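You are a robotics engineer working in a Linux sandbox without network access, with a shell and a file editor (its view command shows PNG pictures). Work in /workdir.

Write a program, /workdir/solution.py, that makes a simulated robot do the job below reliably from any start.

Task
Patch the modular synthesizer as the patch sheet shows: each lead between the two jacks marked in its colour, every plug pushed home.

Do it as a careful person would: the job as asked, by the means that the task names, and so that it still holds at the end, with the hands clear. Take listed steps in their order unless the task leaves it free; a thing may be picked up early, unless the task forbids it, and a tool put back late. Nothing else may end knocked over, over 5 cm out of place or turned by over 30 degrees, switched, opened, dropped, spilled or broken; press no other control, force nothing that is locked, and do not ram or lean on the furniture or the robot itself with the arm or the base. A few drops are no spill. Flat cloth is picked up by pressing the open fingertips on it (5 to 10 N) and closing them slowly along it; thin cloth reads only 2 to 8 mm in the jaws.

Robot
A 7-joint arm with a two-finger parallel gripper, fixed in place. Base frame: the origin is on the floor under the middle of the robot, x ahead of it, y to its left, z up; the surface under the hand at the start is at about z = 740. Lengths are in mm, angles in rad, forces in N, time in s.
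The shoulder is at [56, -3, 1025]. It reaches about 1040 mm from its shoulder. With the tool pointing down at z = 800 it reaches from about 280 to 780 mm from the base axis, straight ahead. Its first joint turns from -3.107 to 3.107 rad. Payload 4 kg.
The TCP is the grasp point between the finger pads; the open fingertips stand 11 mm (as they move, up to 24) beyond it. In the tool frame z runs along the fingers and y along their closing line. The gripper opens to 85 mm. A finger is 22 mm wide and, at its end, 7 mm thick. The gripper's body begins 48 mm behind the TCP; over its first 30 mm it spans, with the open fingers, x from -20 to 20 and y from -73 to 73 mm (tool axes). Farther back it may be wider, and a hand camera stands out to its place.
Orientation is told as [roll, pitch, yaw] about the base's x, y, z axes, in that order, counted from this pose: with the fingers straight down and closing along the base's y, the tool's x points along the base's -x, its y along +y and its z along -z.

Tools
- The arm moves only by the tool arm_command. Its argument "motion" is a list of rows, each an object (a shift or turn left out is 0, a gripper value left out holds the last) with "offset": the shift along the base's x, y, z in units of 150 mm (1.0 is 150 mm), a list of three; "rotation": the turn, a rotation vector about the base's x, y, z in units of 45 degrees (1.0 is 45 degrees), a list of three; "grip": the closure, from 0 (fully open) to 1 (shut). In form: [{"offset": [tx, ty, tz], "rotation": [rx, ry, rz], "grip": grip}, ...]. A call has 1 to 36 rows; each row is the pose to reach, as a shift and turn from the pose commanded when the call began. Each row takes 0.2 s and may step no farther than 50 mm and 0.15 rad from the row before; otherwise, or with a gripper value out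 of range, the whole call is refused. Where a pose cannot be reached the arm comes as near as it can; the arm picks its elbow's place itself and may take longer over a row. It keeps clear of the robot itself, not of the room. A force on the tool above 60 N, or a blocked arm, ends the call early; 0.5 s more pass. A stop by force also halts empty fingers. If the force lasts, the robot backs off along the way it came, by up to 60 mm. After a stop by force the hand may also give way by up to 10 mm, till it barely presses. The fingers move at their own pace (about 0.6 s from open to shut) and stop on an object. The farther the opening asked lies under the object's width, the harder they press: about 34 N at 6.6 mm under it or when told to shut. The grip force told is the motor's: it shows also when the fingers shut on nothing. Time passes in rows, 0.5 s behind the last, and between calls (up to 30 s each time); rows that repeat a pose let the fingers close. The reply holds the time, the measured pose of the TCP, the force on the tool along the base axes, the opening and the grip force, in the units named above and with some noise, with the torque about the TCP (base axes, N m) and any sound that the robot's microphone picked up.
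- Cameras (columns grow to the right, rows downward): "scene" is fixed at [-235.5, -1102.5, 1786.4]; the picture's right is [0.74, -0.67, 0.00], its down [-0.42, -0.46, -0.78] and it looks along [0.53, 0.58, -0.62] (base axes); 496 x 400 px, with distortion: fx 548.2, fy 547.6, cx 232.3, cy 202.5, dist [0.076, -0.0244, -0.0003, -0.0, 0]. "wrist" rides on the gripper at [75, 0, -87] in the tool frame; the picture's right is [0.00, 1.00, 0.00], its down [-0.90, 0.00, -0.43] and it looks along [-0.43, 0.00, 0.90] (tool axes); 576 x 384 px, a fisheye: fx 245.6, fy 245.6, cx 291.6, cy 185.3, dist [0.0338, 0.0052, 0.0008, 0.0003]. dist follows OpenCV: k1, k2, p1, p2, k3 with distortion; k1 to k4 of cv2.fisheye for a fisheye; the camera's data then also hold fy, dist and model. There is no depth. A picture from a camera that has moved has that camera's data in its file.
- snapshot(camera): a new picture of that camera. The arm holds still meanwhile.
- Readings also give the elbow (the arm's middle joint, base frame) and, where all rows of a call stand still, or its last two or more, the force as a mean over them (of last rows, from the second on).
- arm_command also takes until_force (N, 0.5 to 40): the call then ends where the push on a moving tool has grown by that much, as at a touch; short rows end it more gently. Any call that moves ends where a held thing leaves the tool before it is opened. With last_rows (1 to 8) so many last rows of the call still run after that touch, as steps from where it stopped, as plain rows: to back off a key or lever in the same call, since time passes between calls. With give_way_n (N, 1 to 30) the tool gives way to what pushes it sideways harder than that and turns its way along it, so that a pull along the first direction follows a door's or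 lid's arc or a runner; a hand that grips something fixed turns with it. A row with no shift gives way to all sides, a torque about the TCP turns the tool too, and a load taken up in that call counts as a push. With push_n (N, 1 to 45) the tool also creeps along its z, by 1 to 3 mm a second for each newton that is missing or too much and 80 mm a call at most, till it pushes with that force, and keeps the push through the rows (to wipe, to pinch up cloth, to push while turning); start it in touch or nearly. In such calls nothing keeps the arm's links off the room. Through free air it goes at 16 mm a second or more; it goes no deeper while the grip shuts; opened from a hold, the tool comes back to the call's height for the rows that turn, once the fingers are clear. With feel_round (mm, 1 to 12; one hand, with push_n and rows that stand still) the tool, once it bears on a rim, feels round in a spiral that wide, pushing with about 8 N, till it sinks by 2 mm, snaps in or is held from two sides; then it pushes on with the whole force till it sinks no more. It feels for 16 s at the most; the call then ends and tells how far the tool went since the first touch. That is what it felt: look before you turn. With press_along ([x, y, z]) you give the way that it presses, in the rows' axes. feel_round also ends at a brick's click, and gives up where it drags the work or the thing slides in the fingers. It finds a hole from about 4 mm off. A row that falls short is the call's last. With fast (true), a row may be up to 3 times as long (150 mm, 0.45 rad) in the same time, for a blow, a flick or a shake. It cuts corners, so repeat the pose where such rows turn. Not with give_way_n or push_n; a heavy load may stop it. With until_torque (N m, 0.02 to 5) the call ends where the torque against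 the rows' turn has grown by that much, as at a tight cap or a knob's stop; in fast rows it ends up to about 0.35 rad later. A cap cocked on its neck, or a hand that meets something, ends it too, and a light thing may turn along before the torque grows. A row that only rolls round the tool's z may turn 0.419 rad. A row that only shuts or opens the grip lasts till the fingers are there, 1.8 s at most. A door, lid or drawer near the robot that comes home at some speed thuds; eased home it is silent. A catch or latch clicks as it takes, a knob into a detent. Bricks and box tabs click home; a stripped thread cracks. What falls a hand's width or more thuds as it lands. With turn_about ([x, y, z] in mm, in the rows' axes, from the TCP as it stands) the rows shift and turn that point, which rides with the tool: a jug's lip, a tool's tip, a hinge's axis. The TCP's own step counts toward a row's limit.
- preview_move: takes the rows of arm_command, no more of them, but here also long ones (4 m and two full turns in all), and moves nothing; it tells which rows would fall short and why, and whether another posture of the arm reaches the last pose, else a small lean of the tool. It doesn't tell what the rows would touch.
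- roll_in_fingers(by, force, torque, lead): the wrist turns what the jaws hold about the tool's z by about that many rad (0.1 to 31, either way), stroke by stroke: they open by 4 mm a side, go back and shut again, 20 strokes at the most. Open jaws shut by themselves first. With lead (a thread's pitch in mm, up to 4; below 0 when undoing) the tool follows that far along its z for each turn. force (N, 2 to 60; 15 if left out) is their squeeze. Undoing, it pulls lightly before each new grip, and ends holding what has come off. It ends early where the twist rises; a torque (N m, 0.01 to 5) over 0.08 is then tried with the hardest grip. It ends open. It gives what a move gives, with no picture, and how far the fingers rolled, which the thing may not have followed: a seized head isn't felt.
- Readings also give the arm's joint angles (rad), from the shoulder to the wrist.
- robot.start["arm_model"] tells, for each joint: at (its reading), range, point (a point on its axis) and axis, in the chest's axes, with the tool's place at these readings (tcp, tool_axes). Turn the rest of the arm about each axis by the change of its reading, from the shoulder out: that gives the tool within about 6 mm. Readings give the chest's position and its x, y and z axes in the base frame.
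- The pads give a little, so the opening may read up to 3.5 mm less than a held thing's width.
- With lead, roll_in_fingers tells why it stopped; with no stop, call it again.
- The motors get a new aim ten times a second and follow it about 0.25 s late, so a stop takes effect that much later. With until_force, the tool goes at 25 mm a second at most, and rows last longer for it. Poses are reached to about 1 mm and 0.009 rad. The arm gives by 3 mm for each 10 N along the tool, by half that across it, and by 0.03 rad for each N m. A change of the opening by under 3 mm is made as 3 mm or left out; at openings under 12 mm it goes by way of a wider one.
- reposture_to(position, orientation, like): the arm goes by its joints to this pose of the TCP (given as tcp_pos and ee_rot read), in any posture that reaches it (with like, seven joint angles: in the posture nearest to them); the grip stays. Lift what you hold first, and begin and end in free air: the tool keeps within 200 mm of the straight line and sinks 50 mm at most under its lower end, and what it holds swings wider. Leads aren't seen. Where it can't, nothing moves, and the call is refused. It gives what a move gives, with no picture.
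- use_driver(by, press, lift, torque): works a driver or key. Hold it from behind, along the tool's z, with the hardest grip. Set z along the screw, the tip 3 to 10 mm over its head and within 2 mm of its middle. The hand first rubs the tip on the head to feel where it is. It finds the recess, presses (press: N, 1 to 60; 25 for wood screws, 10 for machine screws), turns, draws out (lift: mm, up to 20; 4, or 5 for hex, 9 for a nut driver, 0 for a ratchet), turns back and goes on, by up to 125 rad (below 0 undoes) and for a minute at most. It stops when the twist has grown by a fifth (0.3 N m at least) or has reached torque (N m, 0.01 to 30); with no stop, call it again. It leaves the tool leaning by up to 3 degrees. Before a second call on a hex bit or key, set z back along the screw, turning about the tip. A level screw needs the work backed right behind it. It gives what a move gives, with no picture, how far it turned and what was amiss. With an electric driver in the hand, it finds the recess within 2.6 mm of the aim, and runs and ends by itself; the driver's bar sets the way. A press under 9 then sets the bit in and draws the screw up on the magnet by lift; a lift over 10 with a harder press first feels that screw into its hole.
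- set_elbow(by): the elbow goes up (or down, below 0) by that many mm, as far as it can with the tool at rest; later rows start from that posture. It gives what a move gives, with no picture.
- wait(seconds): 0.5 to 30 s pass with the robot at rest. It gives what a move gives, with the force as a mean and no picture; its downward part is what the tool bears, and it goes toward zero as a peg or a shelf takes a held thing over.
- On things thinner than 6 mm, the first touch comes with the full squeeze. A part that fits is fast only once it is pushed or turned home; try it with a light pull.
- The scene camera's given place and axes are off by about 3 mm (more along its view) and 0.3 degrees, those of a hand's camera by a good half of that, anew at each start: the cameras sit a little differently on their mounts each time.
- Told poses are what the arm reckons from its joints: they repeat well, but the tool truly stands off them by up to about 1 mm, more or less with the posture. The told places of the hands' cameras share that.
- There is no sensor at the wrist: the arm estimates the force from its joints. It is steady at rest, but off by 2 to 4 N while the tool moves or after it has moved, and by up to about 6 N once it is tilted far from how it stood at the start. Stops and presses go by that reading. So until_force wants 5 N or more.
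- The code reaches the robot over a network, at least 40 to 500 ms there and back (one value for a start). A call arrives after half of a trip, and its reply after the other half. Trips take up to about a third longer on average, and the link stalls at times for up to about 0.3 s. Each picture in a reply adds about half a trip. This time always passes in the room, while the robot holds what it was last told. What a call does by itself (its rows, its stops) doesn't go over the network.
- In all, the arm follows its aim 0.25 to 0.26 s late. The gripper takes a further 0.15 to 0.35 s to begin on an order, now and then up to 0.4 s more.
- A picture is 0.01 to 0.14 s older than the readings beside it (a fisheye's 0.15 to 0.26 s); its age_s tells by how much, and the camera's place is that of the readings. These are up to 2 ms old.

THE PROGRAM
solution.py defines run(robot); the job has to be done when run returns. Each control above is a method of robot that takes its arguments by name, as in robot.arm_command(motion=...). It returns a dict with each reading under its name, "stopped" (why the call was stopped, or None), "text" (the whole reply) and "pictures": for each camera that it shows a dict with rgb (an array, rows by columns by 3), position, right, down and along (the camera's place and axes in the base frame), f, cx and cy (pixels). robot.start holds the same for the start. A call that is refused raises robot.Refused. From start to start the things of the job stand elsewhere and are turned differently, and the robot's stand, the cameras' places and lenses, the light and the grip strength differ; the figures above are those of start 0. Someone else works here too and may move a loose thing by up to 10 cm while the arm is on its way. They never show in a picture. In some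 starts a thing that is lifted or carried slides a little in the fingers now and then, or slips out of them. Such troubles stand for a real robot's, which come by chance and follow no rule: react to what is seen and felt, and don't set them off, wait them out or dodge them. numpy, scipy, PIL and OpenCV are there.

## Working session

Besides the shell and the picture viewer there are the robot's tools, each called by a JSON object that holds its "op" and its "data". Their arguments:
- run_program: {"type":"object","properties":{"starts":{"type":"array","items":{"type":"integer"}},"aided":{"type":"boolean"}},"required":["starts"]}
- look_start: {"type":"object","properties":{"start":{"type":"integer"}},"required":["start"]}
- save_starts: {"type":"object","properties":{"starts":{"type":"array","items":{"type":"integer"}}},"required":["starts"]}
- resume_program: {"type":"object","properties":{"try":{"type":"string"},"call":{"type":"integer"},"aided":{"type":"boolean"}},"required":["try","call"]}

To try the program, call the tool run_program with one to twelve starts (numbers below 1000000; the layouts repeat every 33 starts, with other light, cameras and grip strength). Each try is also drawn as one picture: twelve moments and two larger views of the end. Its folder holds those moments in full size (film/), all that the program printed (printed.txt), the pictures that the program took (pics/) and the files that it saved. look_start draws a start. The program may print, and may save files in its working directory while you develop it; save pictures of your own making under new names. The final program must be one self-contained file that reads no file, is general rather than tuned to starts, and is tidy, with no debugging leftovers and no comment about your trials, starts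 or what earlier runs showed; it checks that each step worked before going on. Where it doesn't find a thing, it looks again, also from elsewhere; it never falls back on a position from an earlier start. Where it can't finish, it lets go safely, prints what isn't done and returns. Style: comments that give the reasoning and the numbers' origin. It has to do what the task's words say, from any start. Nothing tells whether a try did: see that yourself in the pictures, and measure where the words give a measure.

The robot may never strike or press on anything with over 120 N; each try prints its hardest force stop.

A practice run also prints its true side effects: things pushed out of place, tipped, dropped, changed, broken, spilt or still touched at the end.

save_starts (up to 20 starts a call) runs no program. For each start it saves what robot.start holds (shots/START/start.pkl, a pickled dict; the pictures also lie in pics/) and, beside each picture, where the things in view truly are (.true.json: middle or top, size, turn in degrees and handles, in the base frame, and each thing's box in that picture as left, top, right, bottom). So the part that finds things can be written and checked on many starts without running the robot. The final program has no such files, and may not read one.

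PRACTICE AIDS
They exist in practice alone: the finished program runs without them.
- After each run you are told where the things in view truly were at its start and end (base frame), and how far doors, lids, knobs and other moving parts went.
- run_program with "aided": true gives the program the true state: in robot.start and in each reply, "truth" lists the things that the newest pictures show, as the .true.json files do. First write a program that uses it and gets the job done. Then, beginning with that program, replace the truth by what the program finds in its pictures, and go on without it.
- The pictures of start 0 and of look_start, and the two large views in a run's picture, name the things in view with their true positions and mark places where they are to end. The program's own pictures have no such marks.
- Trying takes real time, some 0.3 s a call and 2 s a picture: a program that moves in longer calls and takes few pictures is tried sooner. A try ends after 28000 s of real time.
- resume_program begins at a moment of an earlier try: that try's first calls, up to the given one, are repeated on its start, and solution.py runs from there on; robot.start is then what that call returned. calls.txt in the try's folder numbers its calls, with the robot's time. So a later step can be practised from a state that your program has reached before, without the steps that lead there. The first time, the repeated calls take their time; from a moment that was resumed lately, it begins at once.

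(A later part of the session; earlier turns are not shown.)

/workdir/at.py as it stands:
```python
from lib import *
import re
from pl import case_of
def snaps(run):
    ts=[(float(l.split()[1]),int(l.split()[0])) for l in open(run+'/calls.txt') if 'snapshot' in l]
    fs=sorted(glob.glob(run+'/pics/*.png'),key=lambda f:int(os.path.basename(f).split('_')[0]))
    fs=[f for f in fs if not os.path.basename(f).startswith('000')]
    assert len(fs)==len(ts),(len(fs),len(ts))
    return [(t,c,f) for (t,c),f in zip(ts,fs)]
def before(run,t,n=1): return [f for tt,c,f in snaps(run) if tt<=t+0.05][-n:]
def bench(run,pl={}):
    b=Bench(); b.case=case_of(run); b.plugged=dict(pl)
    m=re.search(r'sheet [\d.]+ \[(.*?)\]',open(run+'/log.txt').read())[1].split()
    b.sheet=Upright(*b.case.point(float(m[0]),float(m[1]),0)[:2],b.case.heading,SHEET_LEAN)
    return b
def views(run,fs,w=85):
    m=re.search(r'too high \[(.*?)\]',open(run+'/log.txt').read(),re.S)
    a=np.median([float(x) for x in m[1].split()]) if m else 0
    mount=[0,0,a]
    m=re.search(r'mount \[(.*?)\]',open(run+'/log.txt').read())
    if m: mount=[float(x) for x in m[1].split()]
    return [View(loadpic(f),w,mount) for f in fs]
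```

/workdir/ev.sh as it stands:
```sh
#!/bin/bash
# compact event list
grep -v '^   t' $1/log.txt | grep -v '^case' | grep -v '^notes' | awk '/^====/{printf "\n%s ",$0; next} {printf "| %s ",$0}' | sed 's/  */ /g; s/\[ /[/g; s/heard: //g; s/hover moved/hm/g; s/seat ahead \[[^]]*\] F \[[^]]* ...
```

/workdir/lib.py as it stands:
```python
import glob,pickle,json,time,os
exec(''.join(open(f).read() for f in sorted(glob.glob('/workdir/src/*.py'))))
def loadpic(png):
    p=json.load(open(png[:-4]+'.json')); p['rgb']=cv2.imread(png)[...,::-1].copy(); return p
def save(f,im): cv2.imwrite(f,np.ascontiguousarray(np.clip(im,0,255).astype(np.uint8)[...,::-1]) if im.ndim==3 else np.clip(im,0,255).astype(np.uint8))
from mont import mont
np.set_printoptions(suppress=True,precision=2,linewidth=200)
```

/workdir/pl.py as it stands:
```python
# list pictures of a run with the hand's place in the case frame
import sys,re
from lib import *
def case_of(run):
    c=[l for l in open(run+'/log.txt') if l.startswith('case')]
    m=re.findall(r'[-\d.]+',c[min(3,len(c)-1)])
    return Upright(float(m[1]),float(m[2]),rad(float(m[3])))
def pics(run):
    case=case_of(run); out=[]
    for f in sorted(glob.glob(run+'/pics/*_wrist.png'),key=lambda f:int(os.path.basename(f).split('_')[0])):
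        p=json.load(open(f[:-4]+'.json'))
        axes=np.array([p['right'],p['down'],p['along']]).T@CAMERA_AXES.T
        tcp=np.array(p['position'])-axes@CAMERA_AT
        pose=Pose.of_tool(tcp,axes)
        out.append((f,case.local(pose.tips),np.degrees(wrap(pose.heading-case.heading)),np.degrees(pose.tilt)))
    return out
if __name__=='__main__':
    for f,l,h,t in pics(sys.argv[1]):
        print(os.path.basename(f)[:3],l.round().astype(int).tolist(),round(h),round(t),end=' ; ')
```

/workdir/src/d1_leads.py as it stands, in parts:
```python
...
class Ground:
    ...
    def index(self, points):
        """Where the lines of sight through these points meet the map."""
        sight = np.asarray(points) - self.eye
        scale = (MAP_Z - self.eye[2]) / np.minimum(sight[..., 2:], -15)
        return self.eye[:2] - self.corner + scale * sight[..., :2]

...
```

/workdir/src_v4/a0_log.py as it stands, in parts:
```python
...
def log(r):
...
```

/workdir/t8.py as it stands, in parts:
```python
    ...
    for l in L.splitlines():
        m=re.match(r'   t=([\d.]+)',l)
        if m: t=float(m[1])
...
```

{"op": "run_program", "data": {"starts": [202,205,208,213,216,219,221,225]}}

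```text
start 202: the program ran to its end; ended at 986 s after 492 calls; force stops 0; side effects: none; picture: runs/024_start202/film.png
truly, at the start (base frame, mm): red synthesizer lead middle [487.0, -123.0, 750.0]; red mini jack plug middle [584.0, -199.0, 753.0], turned -135.0 degrees; red mini jack plug middle [563.0, -220.0, 753.0], turned -135.0 degrees; orange synthesizer lead middle [13.0, -567.0, 750.0]; orange mini jack plug middle [112.0, -641.0, 753.0], turned -134.0 degrees; orange mini jack plug middle [91.0, -662.0, 753.0], turned -134.0 degrees; blue synthesizer lead middle [93.0, -483.0, 750.0]; blue mini jack plug middle [192.0, -557.0, 753.0], turned -134.0 degrees; blue mini jack plug middle [172.0, -579.0, 753.0], turned -134.0 degrees; purple synthesizer lead middle [53.0, -525.0, 750.0]; purple mini jack plug middle [152.0, -599.0, 753.0], turned -134.0 degrees; purple mini jack plug middle [132.0, -620.0, 753.0], turned -134.0 degrees; yellow synthesizer lead middle [528.0, -82.0, 750.0]; yellow mini jack plug middle [625.0, -158.0, 753.0], turned -135.0 degrees; yellow mini jack plug middle [604.0, -179.0, 753.0], turned -135.0 degrees; green synthesizer lead middle [133.0, -441.0, 750.0]
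truly, at the end (base frame, mm): red synthesizer lead middle [351.0, -163.0, 788.0]; red mini jack plug middle [454.0, -217.0, 844.0], turned -132.0 degrees; red mini jack plug middle [411.0, -264.0, 810.0], turned -132.0 degrees; orange synthesizer lead middle [245.0, -288.0, 798.0]; orange mini jack plug middle [310.0, -375.0, 844.0], turned -133.0 degrees; orange mini jack plug middle [339.0, -343.0, 844.0], turned -132.0 degrees; blue synthesizer lead middle [269.0, -254.0, 778.0]; blue mini jack plug middle [324.0, -359.0, 810.0], turned -133.0 degrees; blue mini jack plug middle [382.0, -296.0, 810.0], turned -132.0 degrees; purple synthesizer lead middle [236.0, -305.0, 788.0]; purple mini jack plug middle [281.0, -406.0, 844.0], turned -133.0 degrees; purple mini jack plug middle [353.0, -327.0, 810.0], turned -132.0 degrees; yellow synthesizer lead middle [316.0, -210.0, 805.0]; yellow mini jack plug middle [368.0, -312.0, 844.0], turned -132.0 degrees; yellow mini jack plug middle [425.0, -249.0, 844.0], turned -132.0 degrees; green synthesizer lead middle [197.0, -328.0, 778.0]
orange lead, jack 9 from the left: stopped in row 7: the held thing left the tool; the commanded pose is now the measured one
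All 14 plugs are home.

start 205: the program ran to its end; ended at 1001 s after 483 calls; force stops 0; side effects: none; picture: runs/024_start205/film.png
truly, at the start (base frame, mm): red synthesizer lead middle [481.0, 207.0, 750.0]; red mini jack plug middle [604.0, 222.0, 753.0], turned -90.0 degrees; red mini jack plug middle [604.0, 192.0, 753.0], turned -90.0 degrees; orange synthesizer lead middle [461.0, -444.0, 750.0]; orange mini jack plug middle [584.0, -427.0, 753.0], turned -89.0 degrees; orange mini jack plug middle [584.0, -457.0, 753.0], turned -89.0 degrees; blue synthesizer lead middle [459.0, -328.0, 750.0]; blue mini jack plug middle [582.0, -311.0, 753.0], turned -89.0 degrees; blue mini jack plug middle [583.0, -341.0, 753.0], turned -89.0 degrees; purple synthesizer lead middle [461.0, -386.0, 750.0]; purple mini jack plug middle [583.0, -369.0, 753.0], turned -89.0 degrees; purple mini jack plug middle [583.0, -399.0, 753.0], turned -89.0 degrees; yellow synthesizer lead middle [481.0, 265.0, 750.0]; yellow mini jack plug middle [604.0, 280.0, 753.0], turned -90.0 degrees; yellow mini jack plug middle [604.0, 250.0, 753.0], turned -90.0 degrees; green synthesizer lead middle [459.0, -270.0, 750.0]
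truly, at the end (base frame, mm): red synthesizer lead middle [413.0, 80.0, 788.0]; red mini jack plug middle [523.0, 47.0, 810.0], turned -85.0 degrees; red mini jack plug middle [518.0, 111.0, 844.0], turned -85.0 degrees; orange synthesizer lead middle [430.0, -87.0, 797.0]; orange mini jack plug middle [537.0, -101.0, 844.0], turned -85.0 degrees; orange mini jack plug middle [533.0, -59.0, 844.0], turned -84.0 degrees; blue synthesizer lead middle [420.0, -50.0, 778.0]; blue mini jack plug middle [535.0, -80.0, 810.0], turned -85.0 degrees; blue mini jack plug middle [527.0, 5.0, 810.0], turned -85.0 degrees; purple synthesizer lead middle [434.0, -109.0, 789.0]; purple mini jack plug middle [541.0, -144.0, 844.0], turned -85.0 degrees; purple mini jack plug middle [531.0, -38.0, 810.0], turned -84.0 degrees; yellow synthesizer lead middle [418.0, 13.0, 807.0]; yellow mini jack plug middle [529.0, -17.0, 844.0], turned -84.0 degrees; yellow mini jack plug middle [522.0, 68.0, 844.0], turned -85.0 degrees; green synthesizer lead middle [427.0, -160.0, 778.0]
All 14 plugs are home.

start 208: the program ran to its end; ended at 1192 s after 591 calls; force stops 0; side effects: none; picture: runs/024_start208/film.png
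truly, at the start (base frame, mm): red synthesizer lead middle [493.0, -124.0, 750.0]; red mini jack plug middle [588.0, -204.0, 753.0], turned -137.0 degrees; red mini jack plug middle [566.0, -224.0, 753.0], turned -137.0 degrees; orange synthesizer lead middle [28.0, -582.0, 750.0]; orange mini jack plug middle [125.0, -658.0, 753.0], turned -135.0 degrees; orange mini jack plug middle [104.0, -679.0, 753.0], turned -135.0 degrees; blue synthesizer lead middle [110.0, -500.0, 750.0]; blue mini jack plug middle [207.0, -576.0, 753.0], turned -135.0 degrees; blue mini jack plug middle [186.0, -597.0, 753.0], turned -135.0 degrees; purple synthesizer lead middle [69.0, -541.0, 750.0]; purple mini jack plug middle [166.0, -617.0, 753.0], turned -135.0 degrees; purple mini jack plug middle [145.0, -638.0, 753.0], turned -135.0 degrees; yellow synthesizer lead middle [536.0, -85.0, 750.0]; yellow mini jack plug middle [630.0, -164.0, 753.0], turned -137.0 degrees; yellow mini jack plug middle [608.0, -185.0, 753.0], turned -137.0 degrees; green synthesizer lead middle [151.0, -459.0, 750.0]
truly, at the end (base frame, mm): red synthesizer lead middle [368.0, -198.0, 796.0]; red mini jack plug middle [479.0, -234.0, 844.0], turned -132.0 degrees; red mini jack plug middle [436.0, -282.0, 810.0], turned -144.0 degrees; orange synthesizer lead middle [272.0, -303.0, 797.0]; orange mini jack plug middle [335.0, -391.0, 844.0], turned -133.0 degrees; orange mini jack plug middle [364.0, -360.0, 844.0], turned -132.0 degrees; blue synthesizer lead middle [295.0, -270.0, 778.0]; blue mini jack plug middle [349.0, -375.0, 810.0], turned -133.0 degrees; blue mini jack plug middle [407.0, -313.0, 810.0], turned -132.0 degrees; purple synthesizer lead middle [260.0, -320.0, 789.0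]; purple mini jack plug middle [306.0, -422.0, 844.0], turned -133.0 degrees; purple mini jack plug middle [378.0, -344.0, 810.0], turned -132.0 degrees; yellow synthesizer lead middle [346.0, -216.0, 814.0]; yellow mini jack plug middle [393.0, -329.0, 844.0], turned -133.0 degrees; yellow mini jack plug middle [451.0, -266.0, 844.0], turned -133.0 degrees; green synthesizer lead middle [218.0, -349.0, 778.0]
red lead, jack 4 from the left: the red lead is caught
red lead, jack 4 from the left: the fingers closed to 0.0 mm, not on one cable
All 14 plugs are home.

start 213: the program ran to its end; ended at 1155 s after 546 calls; force stops 0; side effects: none; picture: runs/024_start213/film.png
truly, at the start (base frame, mm): red synthesizer lead middle [557.0, -52.0, 750.0]; orange synthesizer lead middle [99.0, -512.0, 750.0]; orange mini jack plug middle [196.0, -588.0, 753.0], turned -135.0 degrees; orange mini jack plug middle [175.0, -609.0, 753.0], turned -135.0 degrees; blue synthesizer lead middle [180.0, -429.0, 750.0]; blue mini jack plug middle [278.0, -506.0, 753.0], turned -135.0 degrees; blue mini jack plug middle [257.0, -527.0, 753.0], turned -135.0 degrees; purple synthesizer lead middle [140.0, -470.0, 750.0]; purple mini jack plug middle [237.0, -547.0, 753.0], turned -135.0 degrees; purple mini jack plug middle [216.0, -568.0, 753.0], turned -135.0 degrees; yellow synthesizer lead middle [599.0, -12.0, 750.0]; yellow mini jack plug middle [696.0, -88.0, 753.0], turned -135.0 degrees; yellow mini jack plug middle [675.0, -109.0, 753.0], turned -135.0 degrees; green synthesizer lead middle [221.0, -389.0, 750.0]; green mini jack plug middle [319.0, -465.0, 753.0], turned -135.0 degrees; green mini jack plug middle [298.0, -486.0, 753.0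], turned -135.0 degrees
truly, at the end (base frame, mm): red synthesizer lead middle [450.0, -83.0, 787.0]; red mini jack plug middle [531.0, -149.0, 844.0], turned -137.0 degrees; red mini jack plug middle [485.0, -193.0, 810.0], turned -137.0 degrees; orange synthesizer lead middle [318.0, -204.0, 798.0]; orange mini jack plug middle [376.0, -295.0, 844.0], turned -137.0 degrees; orange mini jack plug middle [407.0, -266.0, 844.0], turned -137.0 degrees; blue synthesizer lead middle [345.0, -171.0, 778.0]; blue mini jack plug middle [391.0, -280.0, 810.0], turned -137.0 degrees; blue mini jack plug middle [454.0, -222.0, 810.0], turned -137.0 degrees; purple synthesizer lead middle [307.0, -219.0, 787.0]; purple mini jack plug middle [344.0, -324.0, 844.0], turned -137.0 degrees; purple mini jack plug middle [422.0, -251.0, 810.0], turned -137.0 degrees; yellow synthesizer lead middle [399.0, -129.0, 803.0]; yellow mini jack plug middle [438.0, -237.0, 844.0], turned -138.0 degrees; yellow mini jack plug middle [500.0, -179.0, 844.0], turned -137.0 degrees; green synthesizer lead middle [265.0, -242.0, 778.0]
red lead, jack 1 from the left: the fingers closed to 0.0 mm, not on one cable
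red lead, jack 4 from the left: the red lead is caught
red lead, jack 4 from the left: the red lead is caught
All 14 plugs are home.

start 216: the program ran to its end; ended at 1038 s after 474 calls; force stops 0; side effects: none; picture: runs/024_start216/film.png
truly, at the start (base frame, mm): red synthesizer lead middle [481.0, 107.0, 750.0]; red mini jack plug middle [604.0, 122.0, 753.0], turned -90.0 degrees; red mini jack plug middle [604.0, 92.0, 753.0], turned -90.0 degrees; orange synthesizer lead middle [481.0, -542.0, 750.0]; orange mini jack plug middle [604.0, -527.0, 753.0], turned -90.0 degrees; orange mini jack plug middle [604.0, -557.0, 753.0], turned -90.0 degrees; blue synthesizer lead middle [481.0, -426.0, 750.0]; blue mini jack plug middle [604.0, -411.0, 753.0], turned -90.0 degrees; blue mini jack plug middle [604.0, -441.0, 753.0], turned -90.0 degrees; purple synthesizer lead middle [481.0, -484.0, 750.0]; purple mini jack plug middle [604.0, -469.0, 753.0], turned -90.0 degrees; purple mini jack plug middle [604.0, -499.0, 753.0], turned -90.0 degrees; yellow synthesizer lead middle [481.0, 165.0, 750.0]; yellow mini jack plug middle [604.0, 180.0, 753.0], turned -90.0 degrees; yellow mini jack plug middle [604.0, 150.0, 753.0], turned -90.0 degrees; green synthesizer lead middle [481.0, -368.0, 750.0]
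truly, at the end (base frame, mm): red synthesizer lead middle [480.0, -3.0, 793.0]; red mini jack plug middle [588.0, -30.0, 810.0], turned -89.0 degrees; red mini jack plug middle [586.0, 34.0, 844.0], turned -89.0 degrees; orange synthesizer lead middle [485.0, -158.0, 797.0]; orange mini jack plug middle [591.0, -179.0, 844.0], turned -89.0 degrees; orange mini jack plug middle [590.0, -137.0, 844.0], turned -88.0 degrees; blue synthesizer lead middle [478.0, -119.0, 778.0]; blue mini jack plug middle [591.0, -158.0, 810.0], turned -89.0 degrees; blue mini jack plug middle [589.0, -73.0, 810.0], turned -88.0 degrees; purple synthesizer lead middle [489.0, -179.0, 788.0]; purple mini jack plug middle [592.0, -222.0, 844.0], turned -89.0 degrees; purple mini jack plug middle [590.0, -115.0, 810.0], turned -88.0 degrees; yellow synthesizer lead middle [479.0, -49.0, 810.0]; yellow mini jack plug middle [589.0, -94.0, 844.0], turned -89.0 degrees; yellow mini jack plug middle [587.0, -9.0, 844.0], turned -89.0 degrees; green synthesizer lead middle [478.0, -229.0, 778.0]
All 14 plugs are home.

start 219: the program ran to its end; ended at 1063 s after 513 calls; force stops 0; side effects: none; picture: runs/024_start219/film.png
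truly, at the start (base frame, mm): red synthesizer lead middle [557.0, -123.0, 750.0]; red mini jack plug middle [655.0, -199.0, 753.0], turned -135.0 degrees; red mini jack plug middle [634.0, -221.0, 753.0], turned -135.0 degrees; orange synthesizer lead middle [99.0, -582.0, 750.0]; orange mini jack plug middle [196.0, -658.0, 753.0], turned -135.0 degrees; orange mini jack plug middle [175.0, -680.0, 753.0], turned -135.0 degrees; blue synthesizer lead middle [180.0, -500.0, 750.0]; blue mini jack plug middle [278.0, -576.0, 753.0], turned -135.0 degrees; blue mini jack plug middle [257.0, -597.0, 753.0], turned -135.0 degrees; purple synthesizer lead middle [140.0, -541.0, 750.0]; purple mini jack plug middle [237.0, -617.0, 753.0], turned -135.0 degrees; purple mini jack plug middle [216.0, -639.0, 753.0], turned -135.0 degrees; yellow synthesizer lead middle [599.0, -82.0, 750.0]; yellow mini jack plug middle [696.0, -158.0, 753.0], turned -135.0 degrees; yellow mini jack plug middle [675.0, -180.0, 753.0], turned -135.0 degrees; green synthesizer lead middle [221.0, -459.0, 750.0]
truly, at the end (base frame, mm): red synthesizer lead middle [475.0, -167.0, 788.0]; red mini jack plug middle [508.0, -278.0, 810.0], turned -144.0 degrees; red mini jack plug middle [559.0, -240.0, 844.0], turned -143.0 degrees; orange synthesizer lead middle [341.0, -268.0, 800.0]; orange mini jack plug middle [388.0, -367.0, 844.0], turned -144.0 degrees; orange mini jack plug middle [422.0, -342.0, 844.0], turned -143.0 degrees; blue synthesizer lead middle [371.0, -241.0, 778.0]; blue mini jack plug middle [405.0, -354.0, 810.0], turned -144.0 degrees; blue mini jack plug middle [474.0, -304.0, 810.0], turned -143.0 degrees; purple synthesizer lead middle [328.0, -285.0, 787.0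]; purple mini jack plug middle [354.0, -393.0, 844.0], turned -144.0 degrees; purple mini jack plug middle [439.0, -329.0, 810.0], turned -143.0 degrees; yellow synthesizer lead middle [429.0, -205.0, 804.0]; yellow mini jack plug middle [457.0, -316.0, 844.0], turned -144.0 degrees; yellow mini jack plug middle [525.0, -266.0, 844.0], turned -143.0 degrees; green synthesizer lead middle [301.0, -291.0, 777.0]
All 14 plugs are home.

start 221: the program ran to its end; ended at 1022 s after 440 calls; force stops 0; side effects: none; picture: runs/024_start221/film.png
truly, at the start (base frame, mm): red synthesizer lead middle [432.0, 159.0, 750.0]; red mini jack plug middle [555.0, 168.0, 753.0], turned -92.0 degrees; red mini jack plug middle [554.0, 138.0, 753.0], turned -92.0 degrees; orange synthesizer lead middle [407.0, -490.0, 750.0]; orange mini jack plug middle [529.0, -475.0, 753.0], turned -90.0 degrees; orange mini jack plug middle [529.0, -505.0, 753.0], turned -90.0 degrees; blue synthesizer lead middle [406.0, -374.0, 750.0]; blue mini jack plug middle [529.0, -359.0, 753.0], turned -90.0 degrees; blue mini jack plug middle [529.0, -389.0, 753.0], turned -90.0 degrees; purple synthesizer lead middle [407.0, -432.0, 750.0]; purple mini jack plug middle [529.0, -417.0, 753.0], turned -90.0 degrees; purple mini jack plug middle [529.0, -447.0, 753.0], turned -90.0 degrees; yellow synthesizer lead middle [435.0, 217.0, 750.0]; yellow mini jack plug middle [558.0, 226.0, 753.0], turned -92.0 degrees; yellow mini jack plug middle [557.0, 196.0, 753.0], turned -92.0 degrees; green synthesizer lead middle [406.0, -316.0, 750.0]
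truly, at the end (base frame, mm): red synthesizer lead middle [416.0, 63.0, 788.0]; red mini jack plug middle [523.0, 18.0, 810.0], turned -93.0 degrees; red mini jack plug middle [525.0, 82.0, 844.0], turned -92.0 degrees; orange synthesizer lead middle [412.0, -104.0, 797.0]; orange mini jack plug middle [517.0, -131.0, 844.0], turned -93.0 degrees; orange mini jack plug middle [518.0, -89.0, 844.0], turned -92.0 degrees; blue synthesizer lead middle [408.0, -64.0, 778.0]; blue mini jack plug middle [518.0, -110.0, 810.0], turned -93.0 degrees; blue mini jack plug middle [521.0, -25.0, 810.0], turned -92.0 degrees; purple synthesizer lead middle [415.0, -125.0, 788.0]; purple mini jack plug middle [515.0, -174.0, 844.0], turned -93.0 degrees; purple mini jack plug middle [519.0, -67.0, 810.0], turned -92.0 degrees; yellow synthesizer lead middle [416.0, 2.0, 804.0]; yellow mini jack plug middle [520.0, -46.0, 844.0], turned -92.0 degrees; yellow mini jack plug middle [524.0, 39.0, 844.0], turned -92.0 degrees; green synthesizer lead middle [400.0, -170.0, 778.0]
All 14 plugs are home.

start 225: the program ran to its end; ended at 1464 s after 735 calls; force stops 0; side effects: none; picture: runs/024_start225/film.png
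truly, at the start (base frame, mm): red synthesizer lead middle [560.0, -52.0, 750.0]; red mini jack plug middle [652.0, -134.0, 753.0], turned -139.0 degrees; red mini jack plug middle [629.0, -154.0, 753.0], turned -139.0 degrees; orange synthesizer lead middle [92.0, -496.0, 750.0]; orange mini jack plug middle [186.0, -577.0, 753.0], turned -138.0 degrees; orange mini jack plug middle [163.0, -597.0, 753.0], turned -138.0 degrees; blue synthesizer lead middle [178.0, -418.0, 750.0]; blue mini jack plug middle [272.0, -499.0, 753.0], turned -138.0 degrees; blue mini jack plug middle [249.0, -519.0, 753.0], turned -138.0 degrees; purple synthesizer lead middle [135.0, -457.0, 750.0]; purple mini jack plug middle [229.0, -538.0, 753.0], turned -138.0 degrees; purple mini jack plug middle [206.0, -558.0, 753.0], turned -138.0 degrees; yellow synthesizer lead middle [604.0, -14.0, 750.0]; yellow mini jack plug middle [696.0, -96.0, 753.0], turned -139.0 degrees; yellow mini jack plug middle [673.0, -116.0, 753.0], turned -139.0 degrees; green synthesizer lead middle [221.0, -379.0, 750.0]
truly, at the end (base frame, mm): red synthesizer lead middle [484.0, -122.0, 824.0]; red mini jack plug middle [542.0, -163.0, 844.0], turned -136.0 degrees; red mini jack plug middle [496.0, -208.0, 810.0], turned -135.0 degrees; orange synthesizer lead middle [333.0, -221.0, 797.0]; orange mini jack plug middle [390.0, -313.0, 844.0], turned -136.0 degrees; orange mini jack plug middle [420.0, -283.0, 844.0], turned -135.0 degrees; blue synthesizer lead middle [356.0, -190.0, 778.0]; blue mini jack plug middle [405.0, -298.0, 810.0], turned -136.0 degrees; blue mini jack plug middle [466.0, -238.0, 810.0], turned -135.0 degrees; purple synthesizer lead middle [319.0, -238.0, 788.0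]; purple mini jack plug middle [359.0, -342.0, 844.0], turned -136.0 degrees; purple mini jack plug middle [435.0, -268.0, 810.0], turned -135.0 degrees; yellow synthesizer lead middle [405.0, -146.0, 808.0]; yellow mini jack plug middle [451.0, -253.0, 844.0], turned -136.0 degrees; yellow mini jack plug middle [512.0, -193.0, 844.0], turned -135.0 degrees; green synthesizer lead middle [277.0, -264.0, 778.0]
red lead, jack 4 from the left: no loose red plug was found
red lead, jack 4 from the left: the red lead is caught
red lead, jack 4 from the left: the red lead is caught
red lead, jack 4 from the left: no way to take a loose red plug
yellow lead, jack 3 from the left: stopped in row 5: the held thing left the tool; the commanded pose is now the measured one
All 14 plugs are home.
```

```bash
cd /workdir; for s in 208 213 225; do echo "#### $s"; ./ev.sh runs/024_start$s | grep -E "== -7|== -4|== check" | cut -c1-2600; done
```

```text
#### 208
== -7 red | f [-217 -43 759] h-3 [-245 -46 754] h-5 | hm 0.1 m0.98 | picked w=10.5 touch 749.4 r -0.5 m [3.4 -0.6 21.4] | slip -0.9 w=10.5 | felt -7 depth 8.7 off [-0.6 -8.7 -0.8] | S 14.1 snap | S 14.3 
== -4 red | f [-185 -6 746] h19 | fish [-152 88 763] [-152 90 974] [-290 90 974] [-290 90 878] [-238 165 773] | pinched 2.5 at [-152 88 741] touch 743.1 | TROUBLE the red lead is caught | f [-163 27 746] h41 | drag to [-231 217 754] | pinched 0.0 at [-115 99 762] touch 740.0 | TROUBLE the fingers closed to 0.0 mm, not on one cable | f [-186 -13 746] h24 | fish [-104 138 769] [-104 138 1000] [-272 90 1000] [-290 90 953] [-192 107 780] | pinched 2.5 at [-104 138 747] touch 740.4 | f [-332 76 754] h60 | drag to [-172 155 754] | pinched 2.8 at [-242 128 766] touch 740.0 | f [-265 106 754] h62 | drag to [-82 169 754] | pinched 3.1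 at [-169 147 763] touch 740.0 | f [-224 201 746] h121 | drag to [-147 150 754] | pinched 2.8 at [-184 175 741] touch 740.6 | f [-195 177 746] h117 | hm 2.9 m0.98 | picked w=10.5 touch 741.5 r -0.4 m [4 1 21.6] | slip 0.8 w=10.5 | felt -4 depth 8.4 off [-0.3 -8.4 -1.2] | S 14.0 snap | S 14.1 
==== check | gap -7 1.5 0.01 | gap -6 0.0 0.03 | gap -5 -0.75 0.14 | gap -4 1.0 0.03 | gap -3 0.5 0.11 | gap -2 0.75 0.02 | gap -1 0.5 0.12 | gap 0 0.5 0.02 | gap 1 1.75 0.08 | gap 2 1.0 0.03 | gap 3 0.75 0.11 | gap 4 0.5 0.04 | gap 5 1.25 0.01 | gap 6 1.0 0.02 
#### 213
== -7 red | f [-224 -56 754] h2 [-254 -55 754] h2 | drag to [-236 225 754] | pinched 0.0 at [-218 152 747] touch 752.3 | TROUBLE the fingers closed to 0.0 mm, not on one cable | f [-224 -56 754] h4 [-254 -57 754] h2 | hm 1.2 m0.98 | picked w=10.4 touch 749.4 r -0.5 m [3.8 0.5 22.1] | slip -0.2 w=10.4 | felt -7 depth 8.1 off [-1.9 -8.1 -1.5] | S 13.4 snap | S 13.5 
== -4 red | f [-186 -6 746] h17 | drag to [-274 183 754] | pinched 2.9 at [-154 93 743] touch 742.9 | f [-317 195 746] h92 | fish [-163 212 833] [-163 212 964] [-221 90 964] [-221 90 964] [-164 172 786] | pinched 3.2 at [-163 212 811] touch 740.0 | TROUBLE the red lead is caught | f [-272 195 746] h98 | fish [-108 210 822] [-108 210 976] [-232 90 976] [-232 90 976] [-134 107 784] | pinched 2.9 at [-108 210 800] touch 740.0 | TROUBLE the red lead is caught | f [-214 196 746] h136 | drag to [-212 87 754] | pinched 2.9 at [-174 152 743] touch 740.7 | f [-191 133 746] h159 | drag to [-100 127 754] | pinched 2.9 at [-78 88 754] touch 743.0 | f [-211 225 746] h163 | hm 2.6 m0.98 | picked w=10.4 touch 741.8 r -0.1 m [3 0.2 21.3] | slip 1.0 w=10.8 | felt -4 depth 8.8 off [-1.3 -8.8 -0.4] | S 13.4 snap | S 14.0 
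==== check | gap -7 1.0 0.02 | gap -6 0.75 0.03 | gap -5 1.75 0.03 | gap -4 0.75 0.04 | gap -3 0.25 0.06 | gap -2 0.25 0.02 | gap -1 0.25 0.03 | gap 0 0.75 0.01 | gap 1 0.5 0.01 | gap 2 1.0 0.02 | gap 3 0.5 0.01 | gap 4 0.75 0.02 | gap 5 1.0 0.02 | gap 6 1.0 0.02 
#### 225
== -7 red | f [-220 -40 754] h-1 [-250 -42 754] h-3 | hm 0.7 m0.98 | picked w=10.9 touch 749.6 r -0.4 m [3.7 0.1 21.7] | slip -0.4 w=10.9 | felt -7 depth 8.0 off [-0.5 -8 -0.5] | S 13.5 snap | S 13.6 
== -4 red | f [-192 -7 746] h19 | fish [-141 164 765] [-141 164 1000] [-263 90 1000] [-290 90 958] [-233 172 781] | pinched 3.1 at [-141 164 743] touch 740.7 | f [-183 33 746] h32 | drag to [-291 201 754] | pinched 3.1 at [-181 152 772] touch 740.0 | f [-271 211 746] h-103 | drag to [-267 126 754] | pinched 2.4 at [-316 69 771] touch 740.0 | TROUBLE no loose red plug was found | fish [-206 262 760] [-206 262 1000] [-290 90 1000] [-290 90 928] [-192 107 778] | pinched 2.7 at [-206 262 738] touch 740.5 | TROUBLE the red lead is caught | fish [-312 152 804] [-312 152 1000] [-263 90 1000] [-290 90 958] [-290 190 781] | pinched 3.1 at [-312 152 782] touch 740.0 | TROUBLE the red lead is caught | f [-318 174 754] h-133 | drag to [-422 -34 754] | pinched 3.1 at [-356 117 771] touch 740.0 | f [-421 -46 746] h140 | TROUBLE no way to take a loose red plug | f [-422 -46 746] h140 | drag to [-303 -130 754] | pinched 2.7 at [-369 -94 754] touch 748.4 | f [-370 -103 746] h120 | drag to [-288 -141 754] | pinched 3.1 at [-330 -124 743] touch 740.0 | f [-329 -120 746] h121 | hm 1.5 m0.99 | picked w=10.5 touch 740.0 r -1.9 m [3.1 -0.2 22.7] | slip 0.5 w=10.5 | felt -4 depth 7.6 off [-0.1 -7.6 -1.5] | S 9.3 | S 13.8 snap | S 13.8 
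==== check | gap -7 1.0 0.01 | gap -6 -0.25 0.01 | gap -5 1.75 0.01 | gap -4 0.75 0.02 | gap -3 0.25 0.02 | gap -2 0.5 0.02 | gap -1 0.5 0.01 | gap 0 0.25 0.01 | gap 1 -0.75 0.02 | gap 2 0.75 0.02 | gap 3 0.5 0.07 | gap 4 0.25 0.05 | gap 5 1.0 0.01 | gap 6 0.75 0.04 
```

View /workdir/runs/024_start208/film.png

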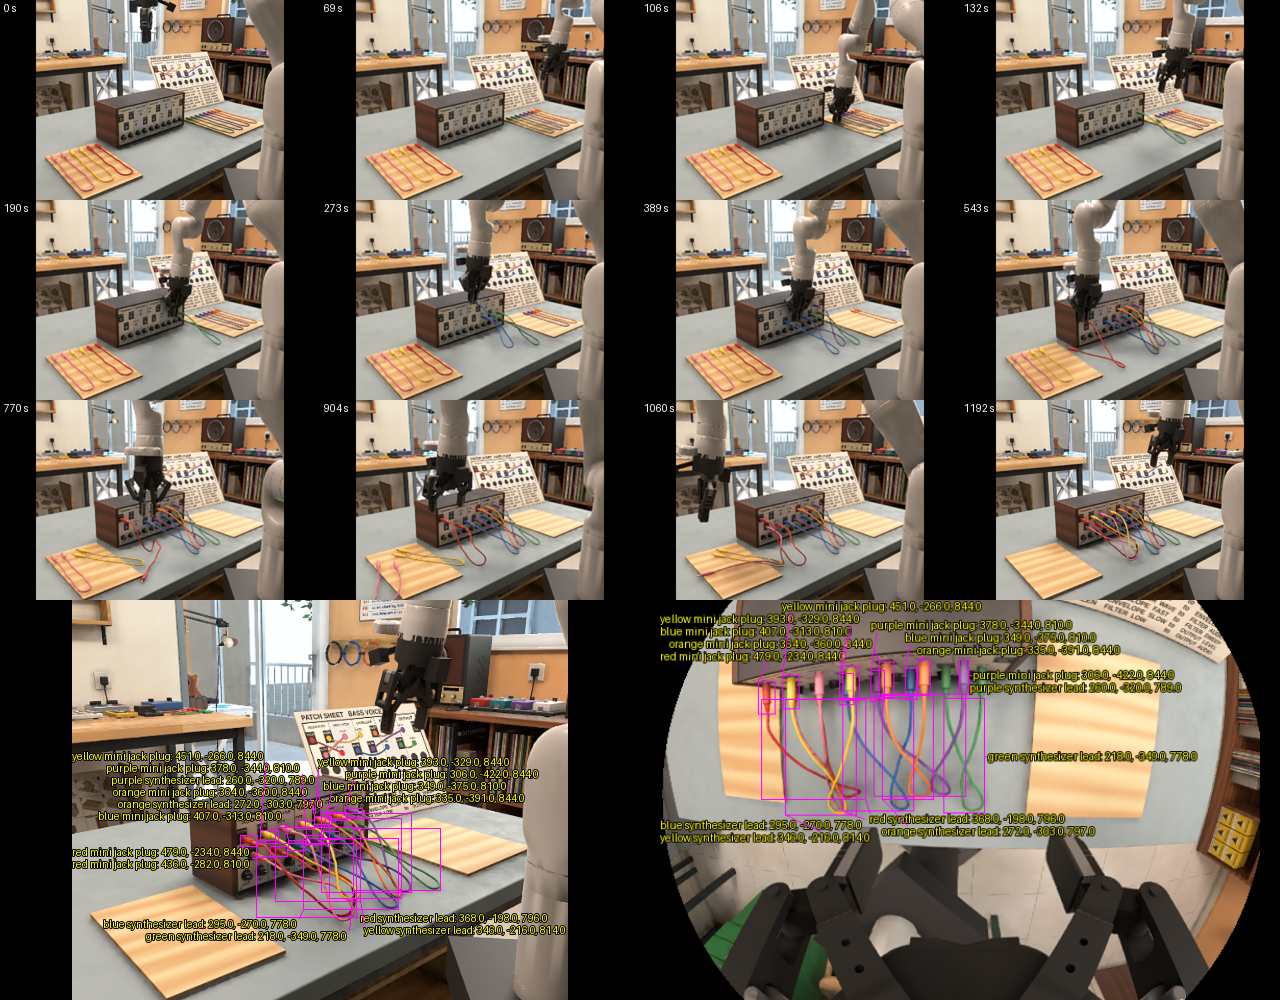

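```bash
cd /workdir && python3 - <<'E'
from at import *
run='runs/024_start208'
S=snaps(run)
ims=[]
for t,c,f in S[-3:-1]:
    im=cv2.imread(f); ims.append(cv2.resize(im[0:190,150:430],None,fx=3,fy=3,interpolation=cv2.INTER_CUBIC))
cv2.imwrite('v/z.png',np.hstack(ims))
E
for s in 208 213 225; do grep -B2 "TROUBLE the red lead is caught" runs/024_start$s/log.txt | cut -c1-230; done; grep "^case" runs/024_start225/log.txt | sed -n '3p;$p'
```

```text
pinched 2.5 at [-152.   88.  741.] touch 743.1
   t=574.4 p=[416.4, -177.8, 932.5] f=[0.5, 0.3, -4.6] w=2.8 j=[-0.6, 0.2, -0.2, 2.1, 0.0, 0.5, 0.1] stopped in row 10: the force on the tool changed by as much as was asked; the commanded pose now lies on the row's line, as far a
TROUBLE the red lead is caught
pinched 3.2 at [-163.  212.  811.] touch 740.0
   t=635.2 p=[409.2, -0.3, 932.8] f=[3.3, -4.8, -3.5] w=3.2 j=[2.2, -1.1, 1.3, 1.9, 1.0, 1.6, 1.6] stopped in row 7: the force on the tool changed by as much as was asked; the commanded pose now lies on the row's line, as far alon
TROUBLE the red lead is caught
--
pinched 2.9 at [-108.  210.  800.] touch 740.0
   t=689.4 p=[371.7, -33.8, 938.9] f=[4.2, -4.2, -3.3] w=2.9 j=[0.2, 0.2, 0.3, 2.0, 0.0, 1.0, -2.4] stopped in row 8: the force on the tool changed by as much as was asked; the commanded pose now lies on the row's line, as far alo
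TROUBLE the red lead is caught
pinched 2.7 at [-206.  262.  738.] touch 740.5
   t=798.5 p=[411.8, 45.8, 994.4] f=[1.8, -6.3, -1.2] w=2.7 j=[0.2, 0.2, 0.1, 1.8, -0.1, 1.2, 2.4] stopped in row 12: the force on the tool changed by as much as was asked; the commanded pose now lies on the row's line, as far alo
TROUBLE the red lead is caught
--
pinched 3.1 at [-312.  152.  782.] touch 740.0
   t=918.8 p=[558.2, 41.5, 994.9] f=[-2.7, -6.3, -2.2] w=3.1 j=[-0.1, 0.5, -0.3, 1.4, 0.1, 1.3, 1.4] stopped in row 12: the force on the tool changed by as much as was asked; the commanded pose now lies on the row's line, as far a
TROUBLE the red lead is caught
case 0.90 [ 443.3 -276.9] -45.73
case 0.90 [ 443.7 -277.4] -45.69
```

View /workdir/v/z.png

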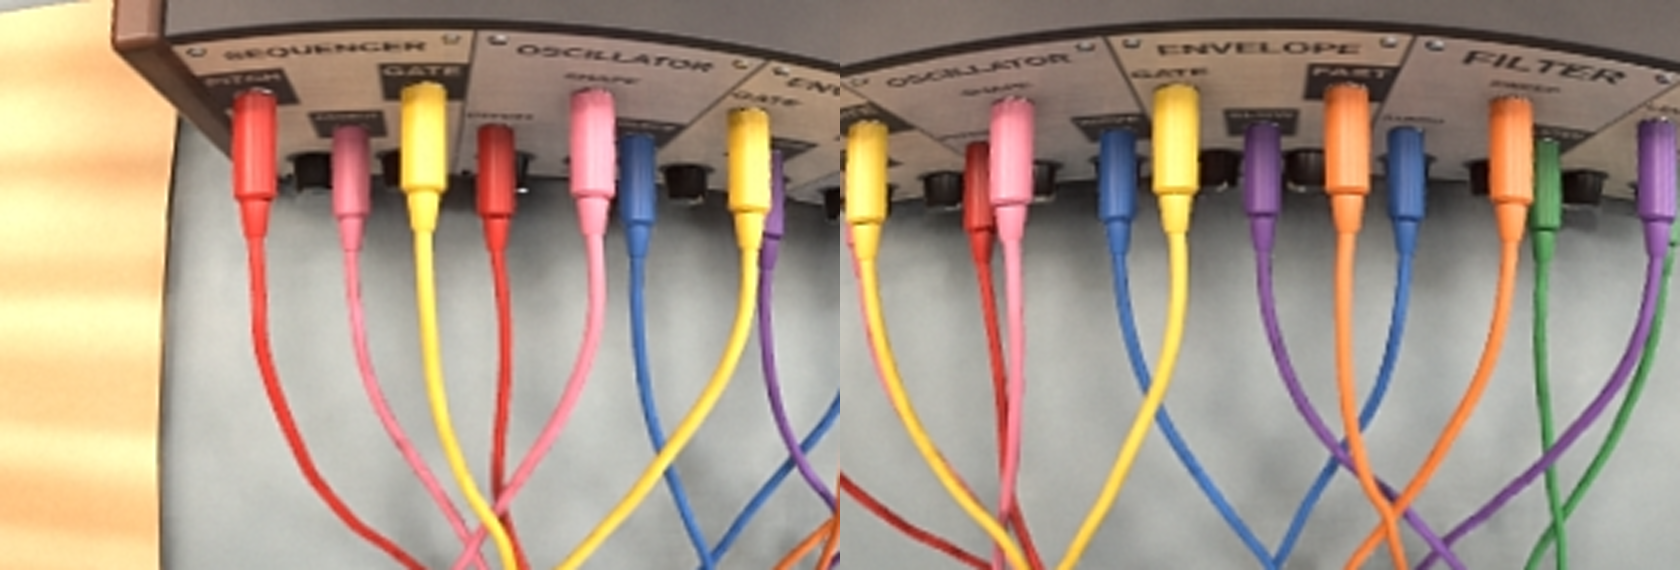

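```bash
cd /workdir && for r in runs/02[34]_*; do echo -n "$r: "; ./ev.sh $r | grep -E "== -7" | cut -c1-60 | tr '\n' ' '; ./ev.sh $r | grep -E "== -4" | cut -c1-130; done; python3 - <<'E'
from at import *
for run in ['runs/024_start208','runs/024_start225']:
    L=open(run+'/log.txt').read()
    seg=L[L.index('==== jack -7'):L.index('==== jack -4')]
    t0=float(re.search(r't=([\d.]+)',seg)[1])
    S=[s for s in snaps(run) if s[0]>t0][:8]
    print([ (t,os.path.basename(f)) for t,c,f in S])
    globals().setdefault('rows',[]).append(np.hstack([cv2.imread(S[i][2]) for i in (1,4,6)]))
cv2.imwrite('v/z.png',np.vstack(rows))
E
```

```text
runs/023_start131: == -7 red | f [-212 -12 754] h3 [-242 -11 754] h3 | drag to  == -4 red | f [-237 24 754] h25 | drag to [-155 184 754] | pinched 3.2 at [-190 118 751] touch 749.1 | f [-236 86 754] h56 | hm 1.
runs/023_start148: == -7 red | f [-212 -33 754] h-3 [-243 -33 754] h-2 | drag t == -4 red | f [-238 19 754] h24 | fish [-161 164 769] [-161 164 1000] [-288 90 1000] [-290 90 943] [-233 172 780] | pinched 2.9 at
runs/023_start170: == -7 red | f [-215 -6 754] h-3 [-245 -8 754] h-3 | drag to  == -4 red | f [-241 27 754] h28 | hm 0.8 m0.98 | picked w=10.8 touch 749.5 r -0.5 m [3.5 0.2 21.6] | slip 1.2 w=10.4 | felt -4 dep
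runs/023_start185: == -7 red | f [-214 -52 754] h1 [-244 -50 754] h2 | drag to  == -4 red | f [-234 16 754] h22 | drag to [-70 125 754] | pinched 1.9 at [-209 71 751] touch 750.9 | f [-174 94 746] h46 | drag to
runs/024_start202: == -7 red | f [-221 -70 754] h-3 [-251 -71 754] h-3 | hm 0.4 == -4 red | f [-183 -8 746] h15 | drag to [-287 189 754] | pinched 2.8 at [-154 92 741] touch 742.9 | f [-165 147 746] h-64 | hm 3
runs/024_start205: == -7 red | f [-223 -81 754] h-5 [-253 -84 754] h-5 | drag t == -4 red | f [-248 19 754] h23 | hm 1.0 m0.98 | picked w=10.8 touch 749.6 r -0.3 m [3.7 -0.3 21.5] | slip -0.7 w=10.8 | felt -4 d
runs/024_start208: == -7 red | f [-217 -43 759] h-3 [-245 -46 754] h-5 | hm 0.1 == -4 red | f [-185 -6 746] h19 | fish [-152 88 763] [-152 90 974] [-290 90 974] [-290 90 878] [-238 165 773] | pinched 2.5 at [-1
runs/024_start213: == -7 red | f [-224 -56 754] h2 [-254 -55 754] h2 | drag to  == -4 red | f [-186 -6 746] h17 | drag to [-274 183 754] | pinched 2.9 at [-154 93 743] touch 742.9 | f [-317 195 746] h92 | fish 
runs/024_start216: == -7 red | f [-208 -4 754] h-1 [-238 -5 754] h-2 | drag to  == -4 red | f [-235 27 754] h27 | fish [-163 146 766] [-163 146 1000] [-290 90 1000] [-290 90 908] [-233 172 776] | pinched 2.9 at
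runs/024_start219: == -7 red | f [-221 -15 754] h8 [-251 -11 754] h8 | drag to  == -4 red | f [-244 23 754] h26 | hm 0.4 m0.98 | picked w=10.8 touch 749.4 r -0.6 m [3.3 0.4 21.6] | slip 0.8 w=10.8 | felt -4 dep
runs/024_start221: == -7 red | f [-207 -15 754] h1 [-237 -15 754] h-0 | drag to == -4 red | f [-233 22 754] h25 | drag to [-227 146 754] | pinched 2.4 at [-205 74 751] touch 751.0 | f [-237 84 754] h22 | hm 0.8
runs/024_start225: == -7 red | f [-220 -40 754] h-1 [-250 -42 754] h-3 | hm 0.7 == -4 red | f [-192 -7 746] h19 | fish [-141 164 765] [-141 164 1000] [-263 90 1000] [-290 90 958] [-233 172 781] | pinched 3.1 at
[(504.0, '284_wrist.png'), (505.9, '286_wrist.png'), (507.8, '288_wrist.png'), (517.0, '292_wrist.png'), (527.5, '299_wrist.png'), (547.8, '310_wrist.png'), (549.9, '312_wrist.png'), (551.8, '314_wrist.png')]
[(495.6, '283_wrist.png'), (497.7, '285_wrist.png'), (499.8, '288_wrist.png'), (509.2, '291_wrist.png'), (519.7, '298_wrist.png'), (540.9, '309_wrist.png'), (542.9, '311_wrist.png'), (545.0, '313_wrist.png')]
```

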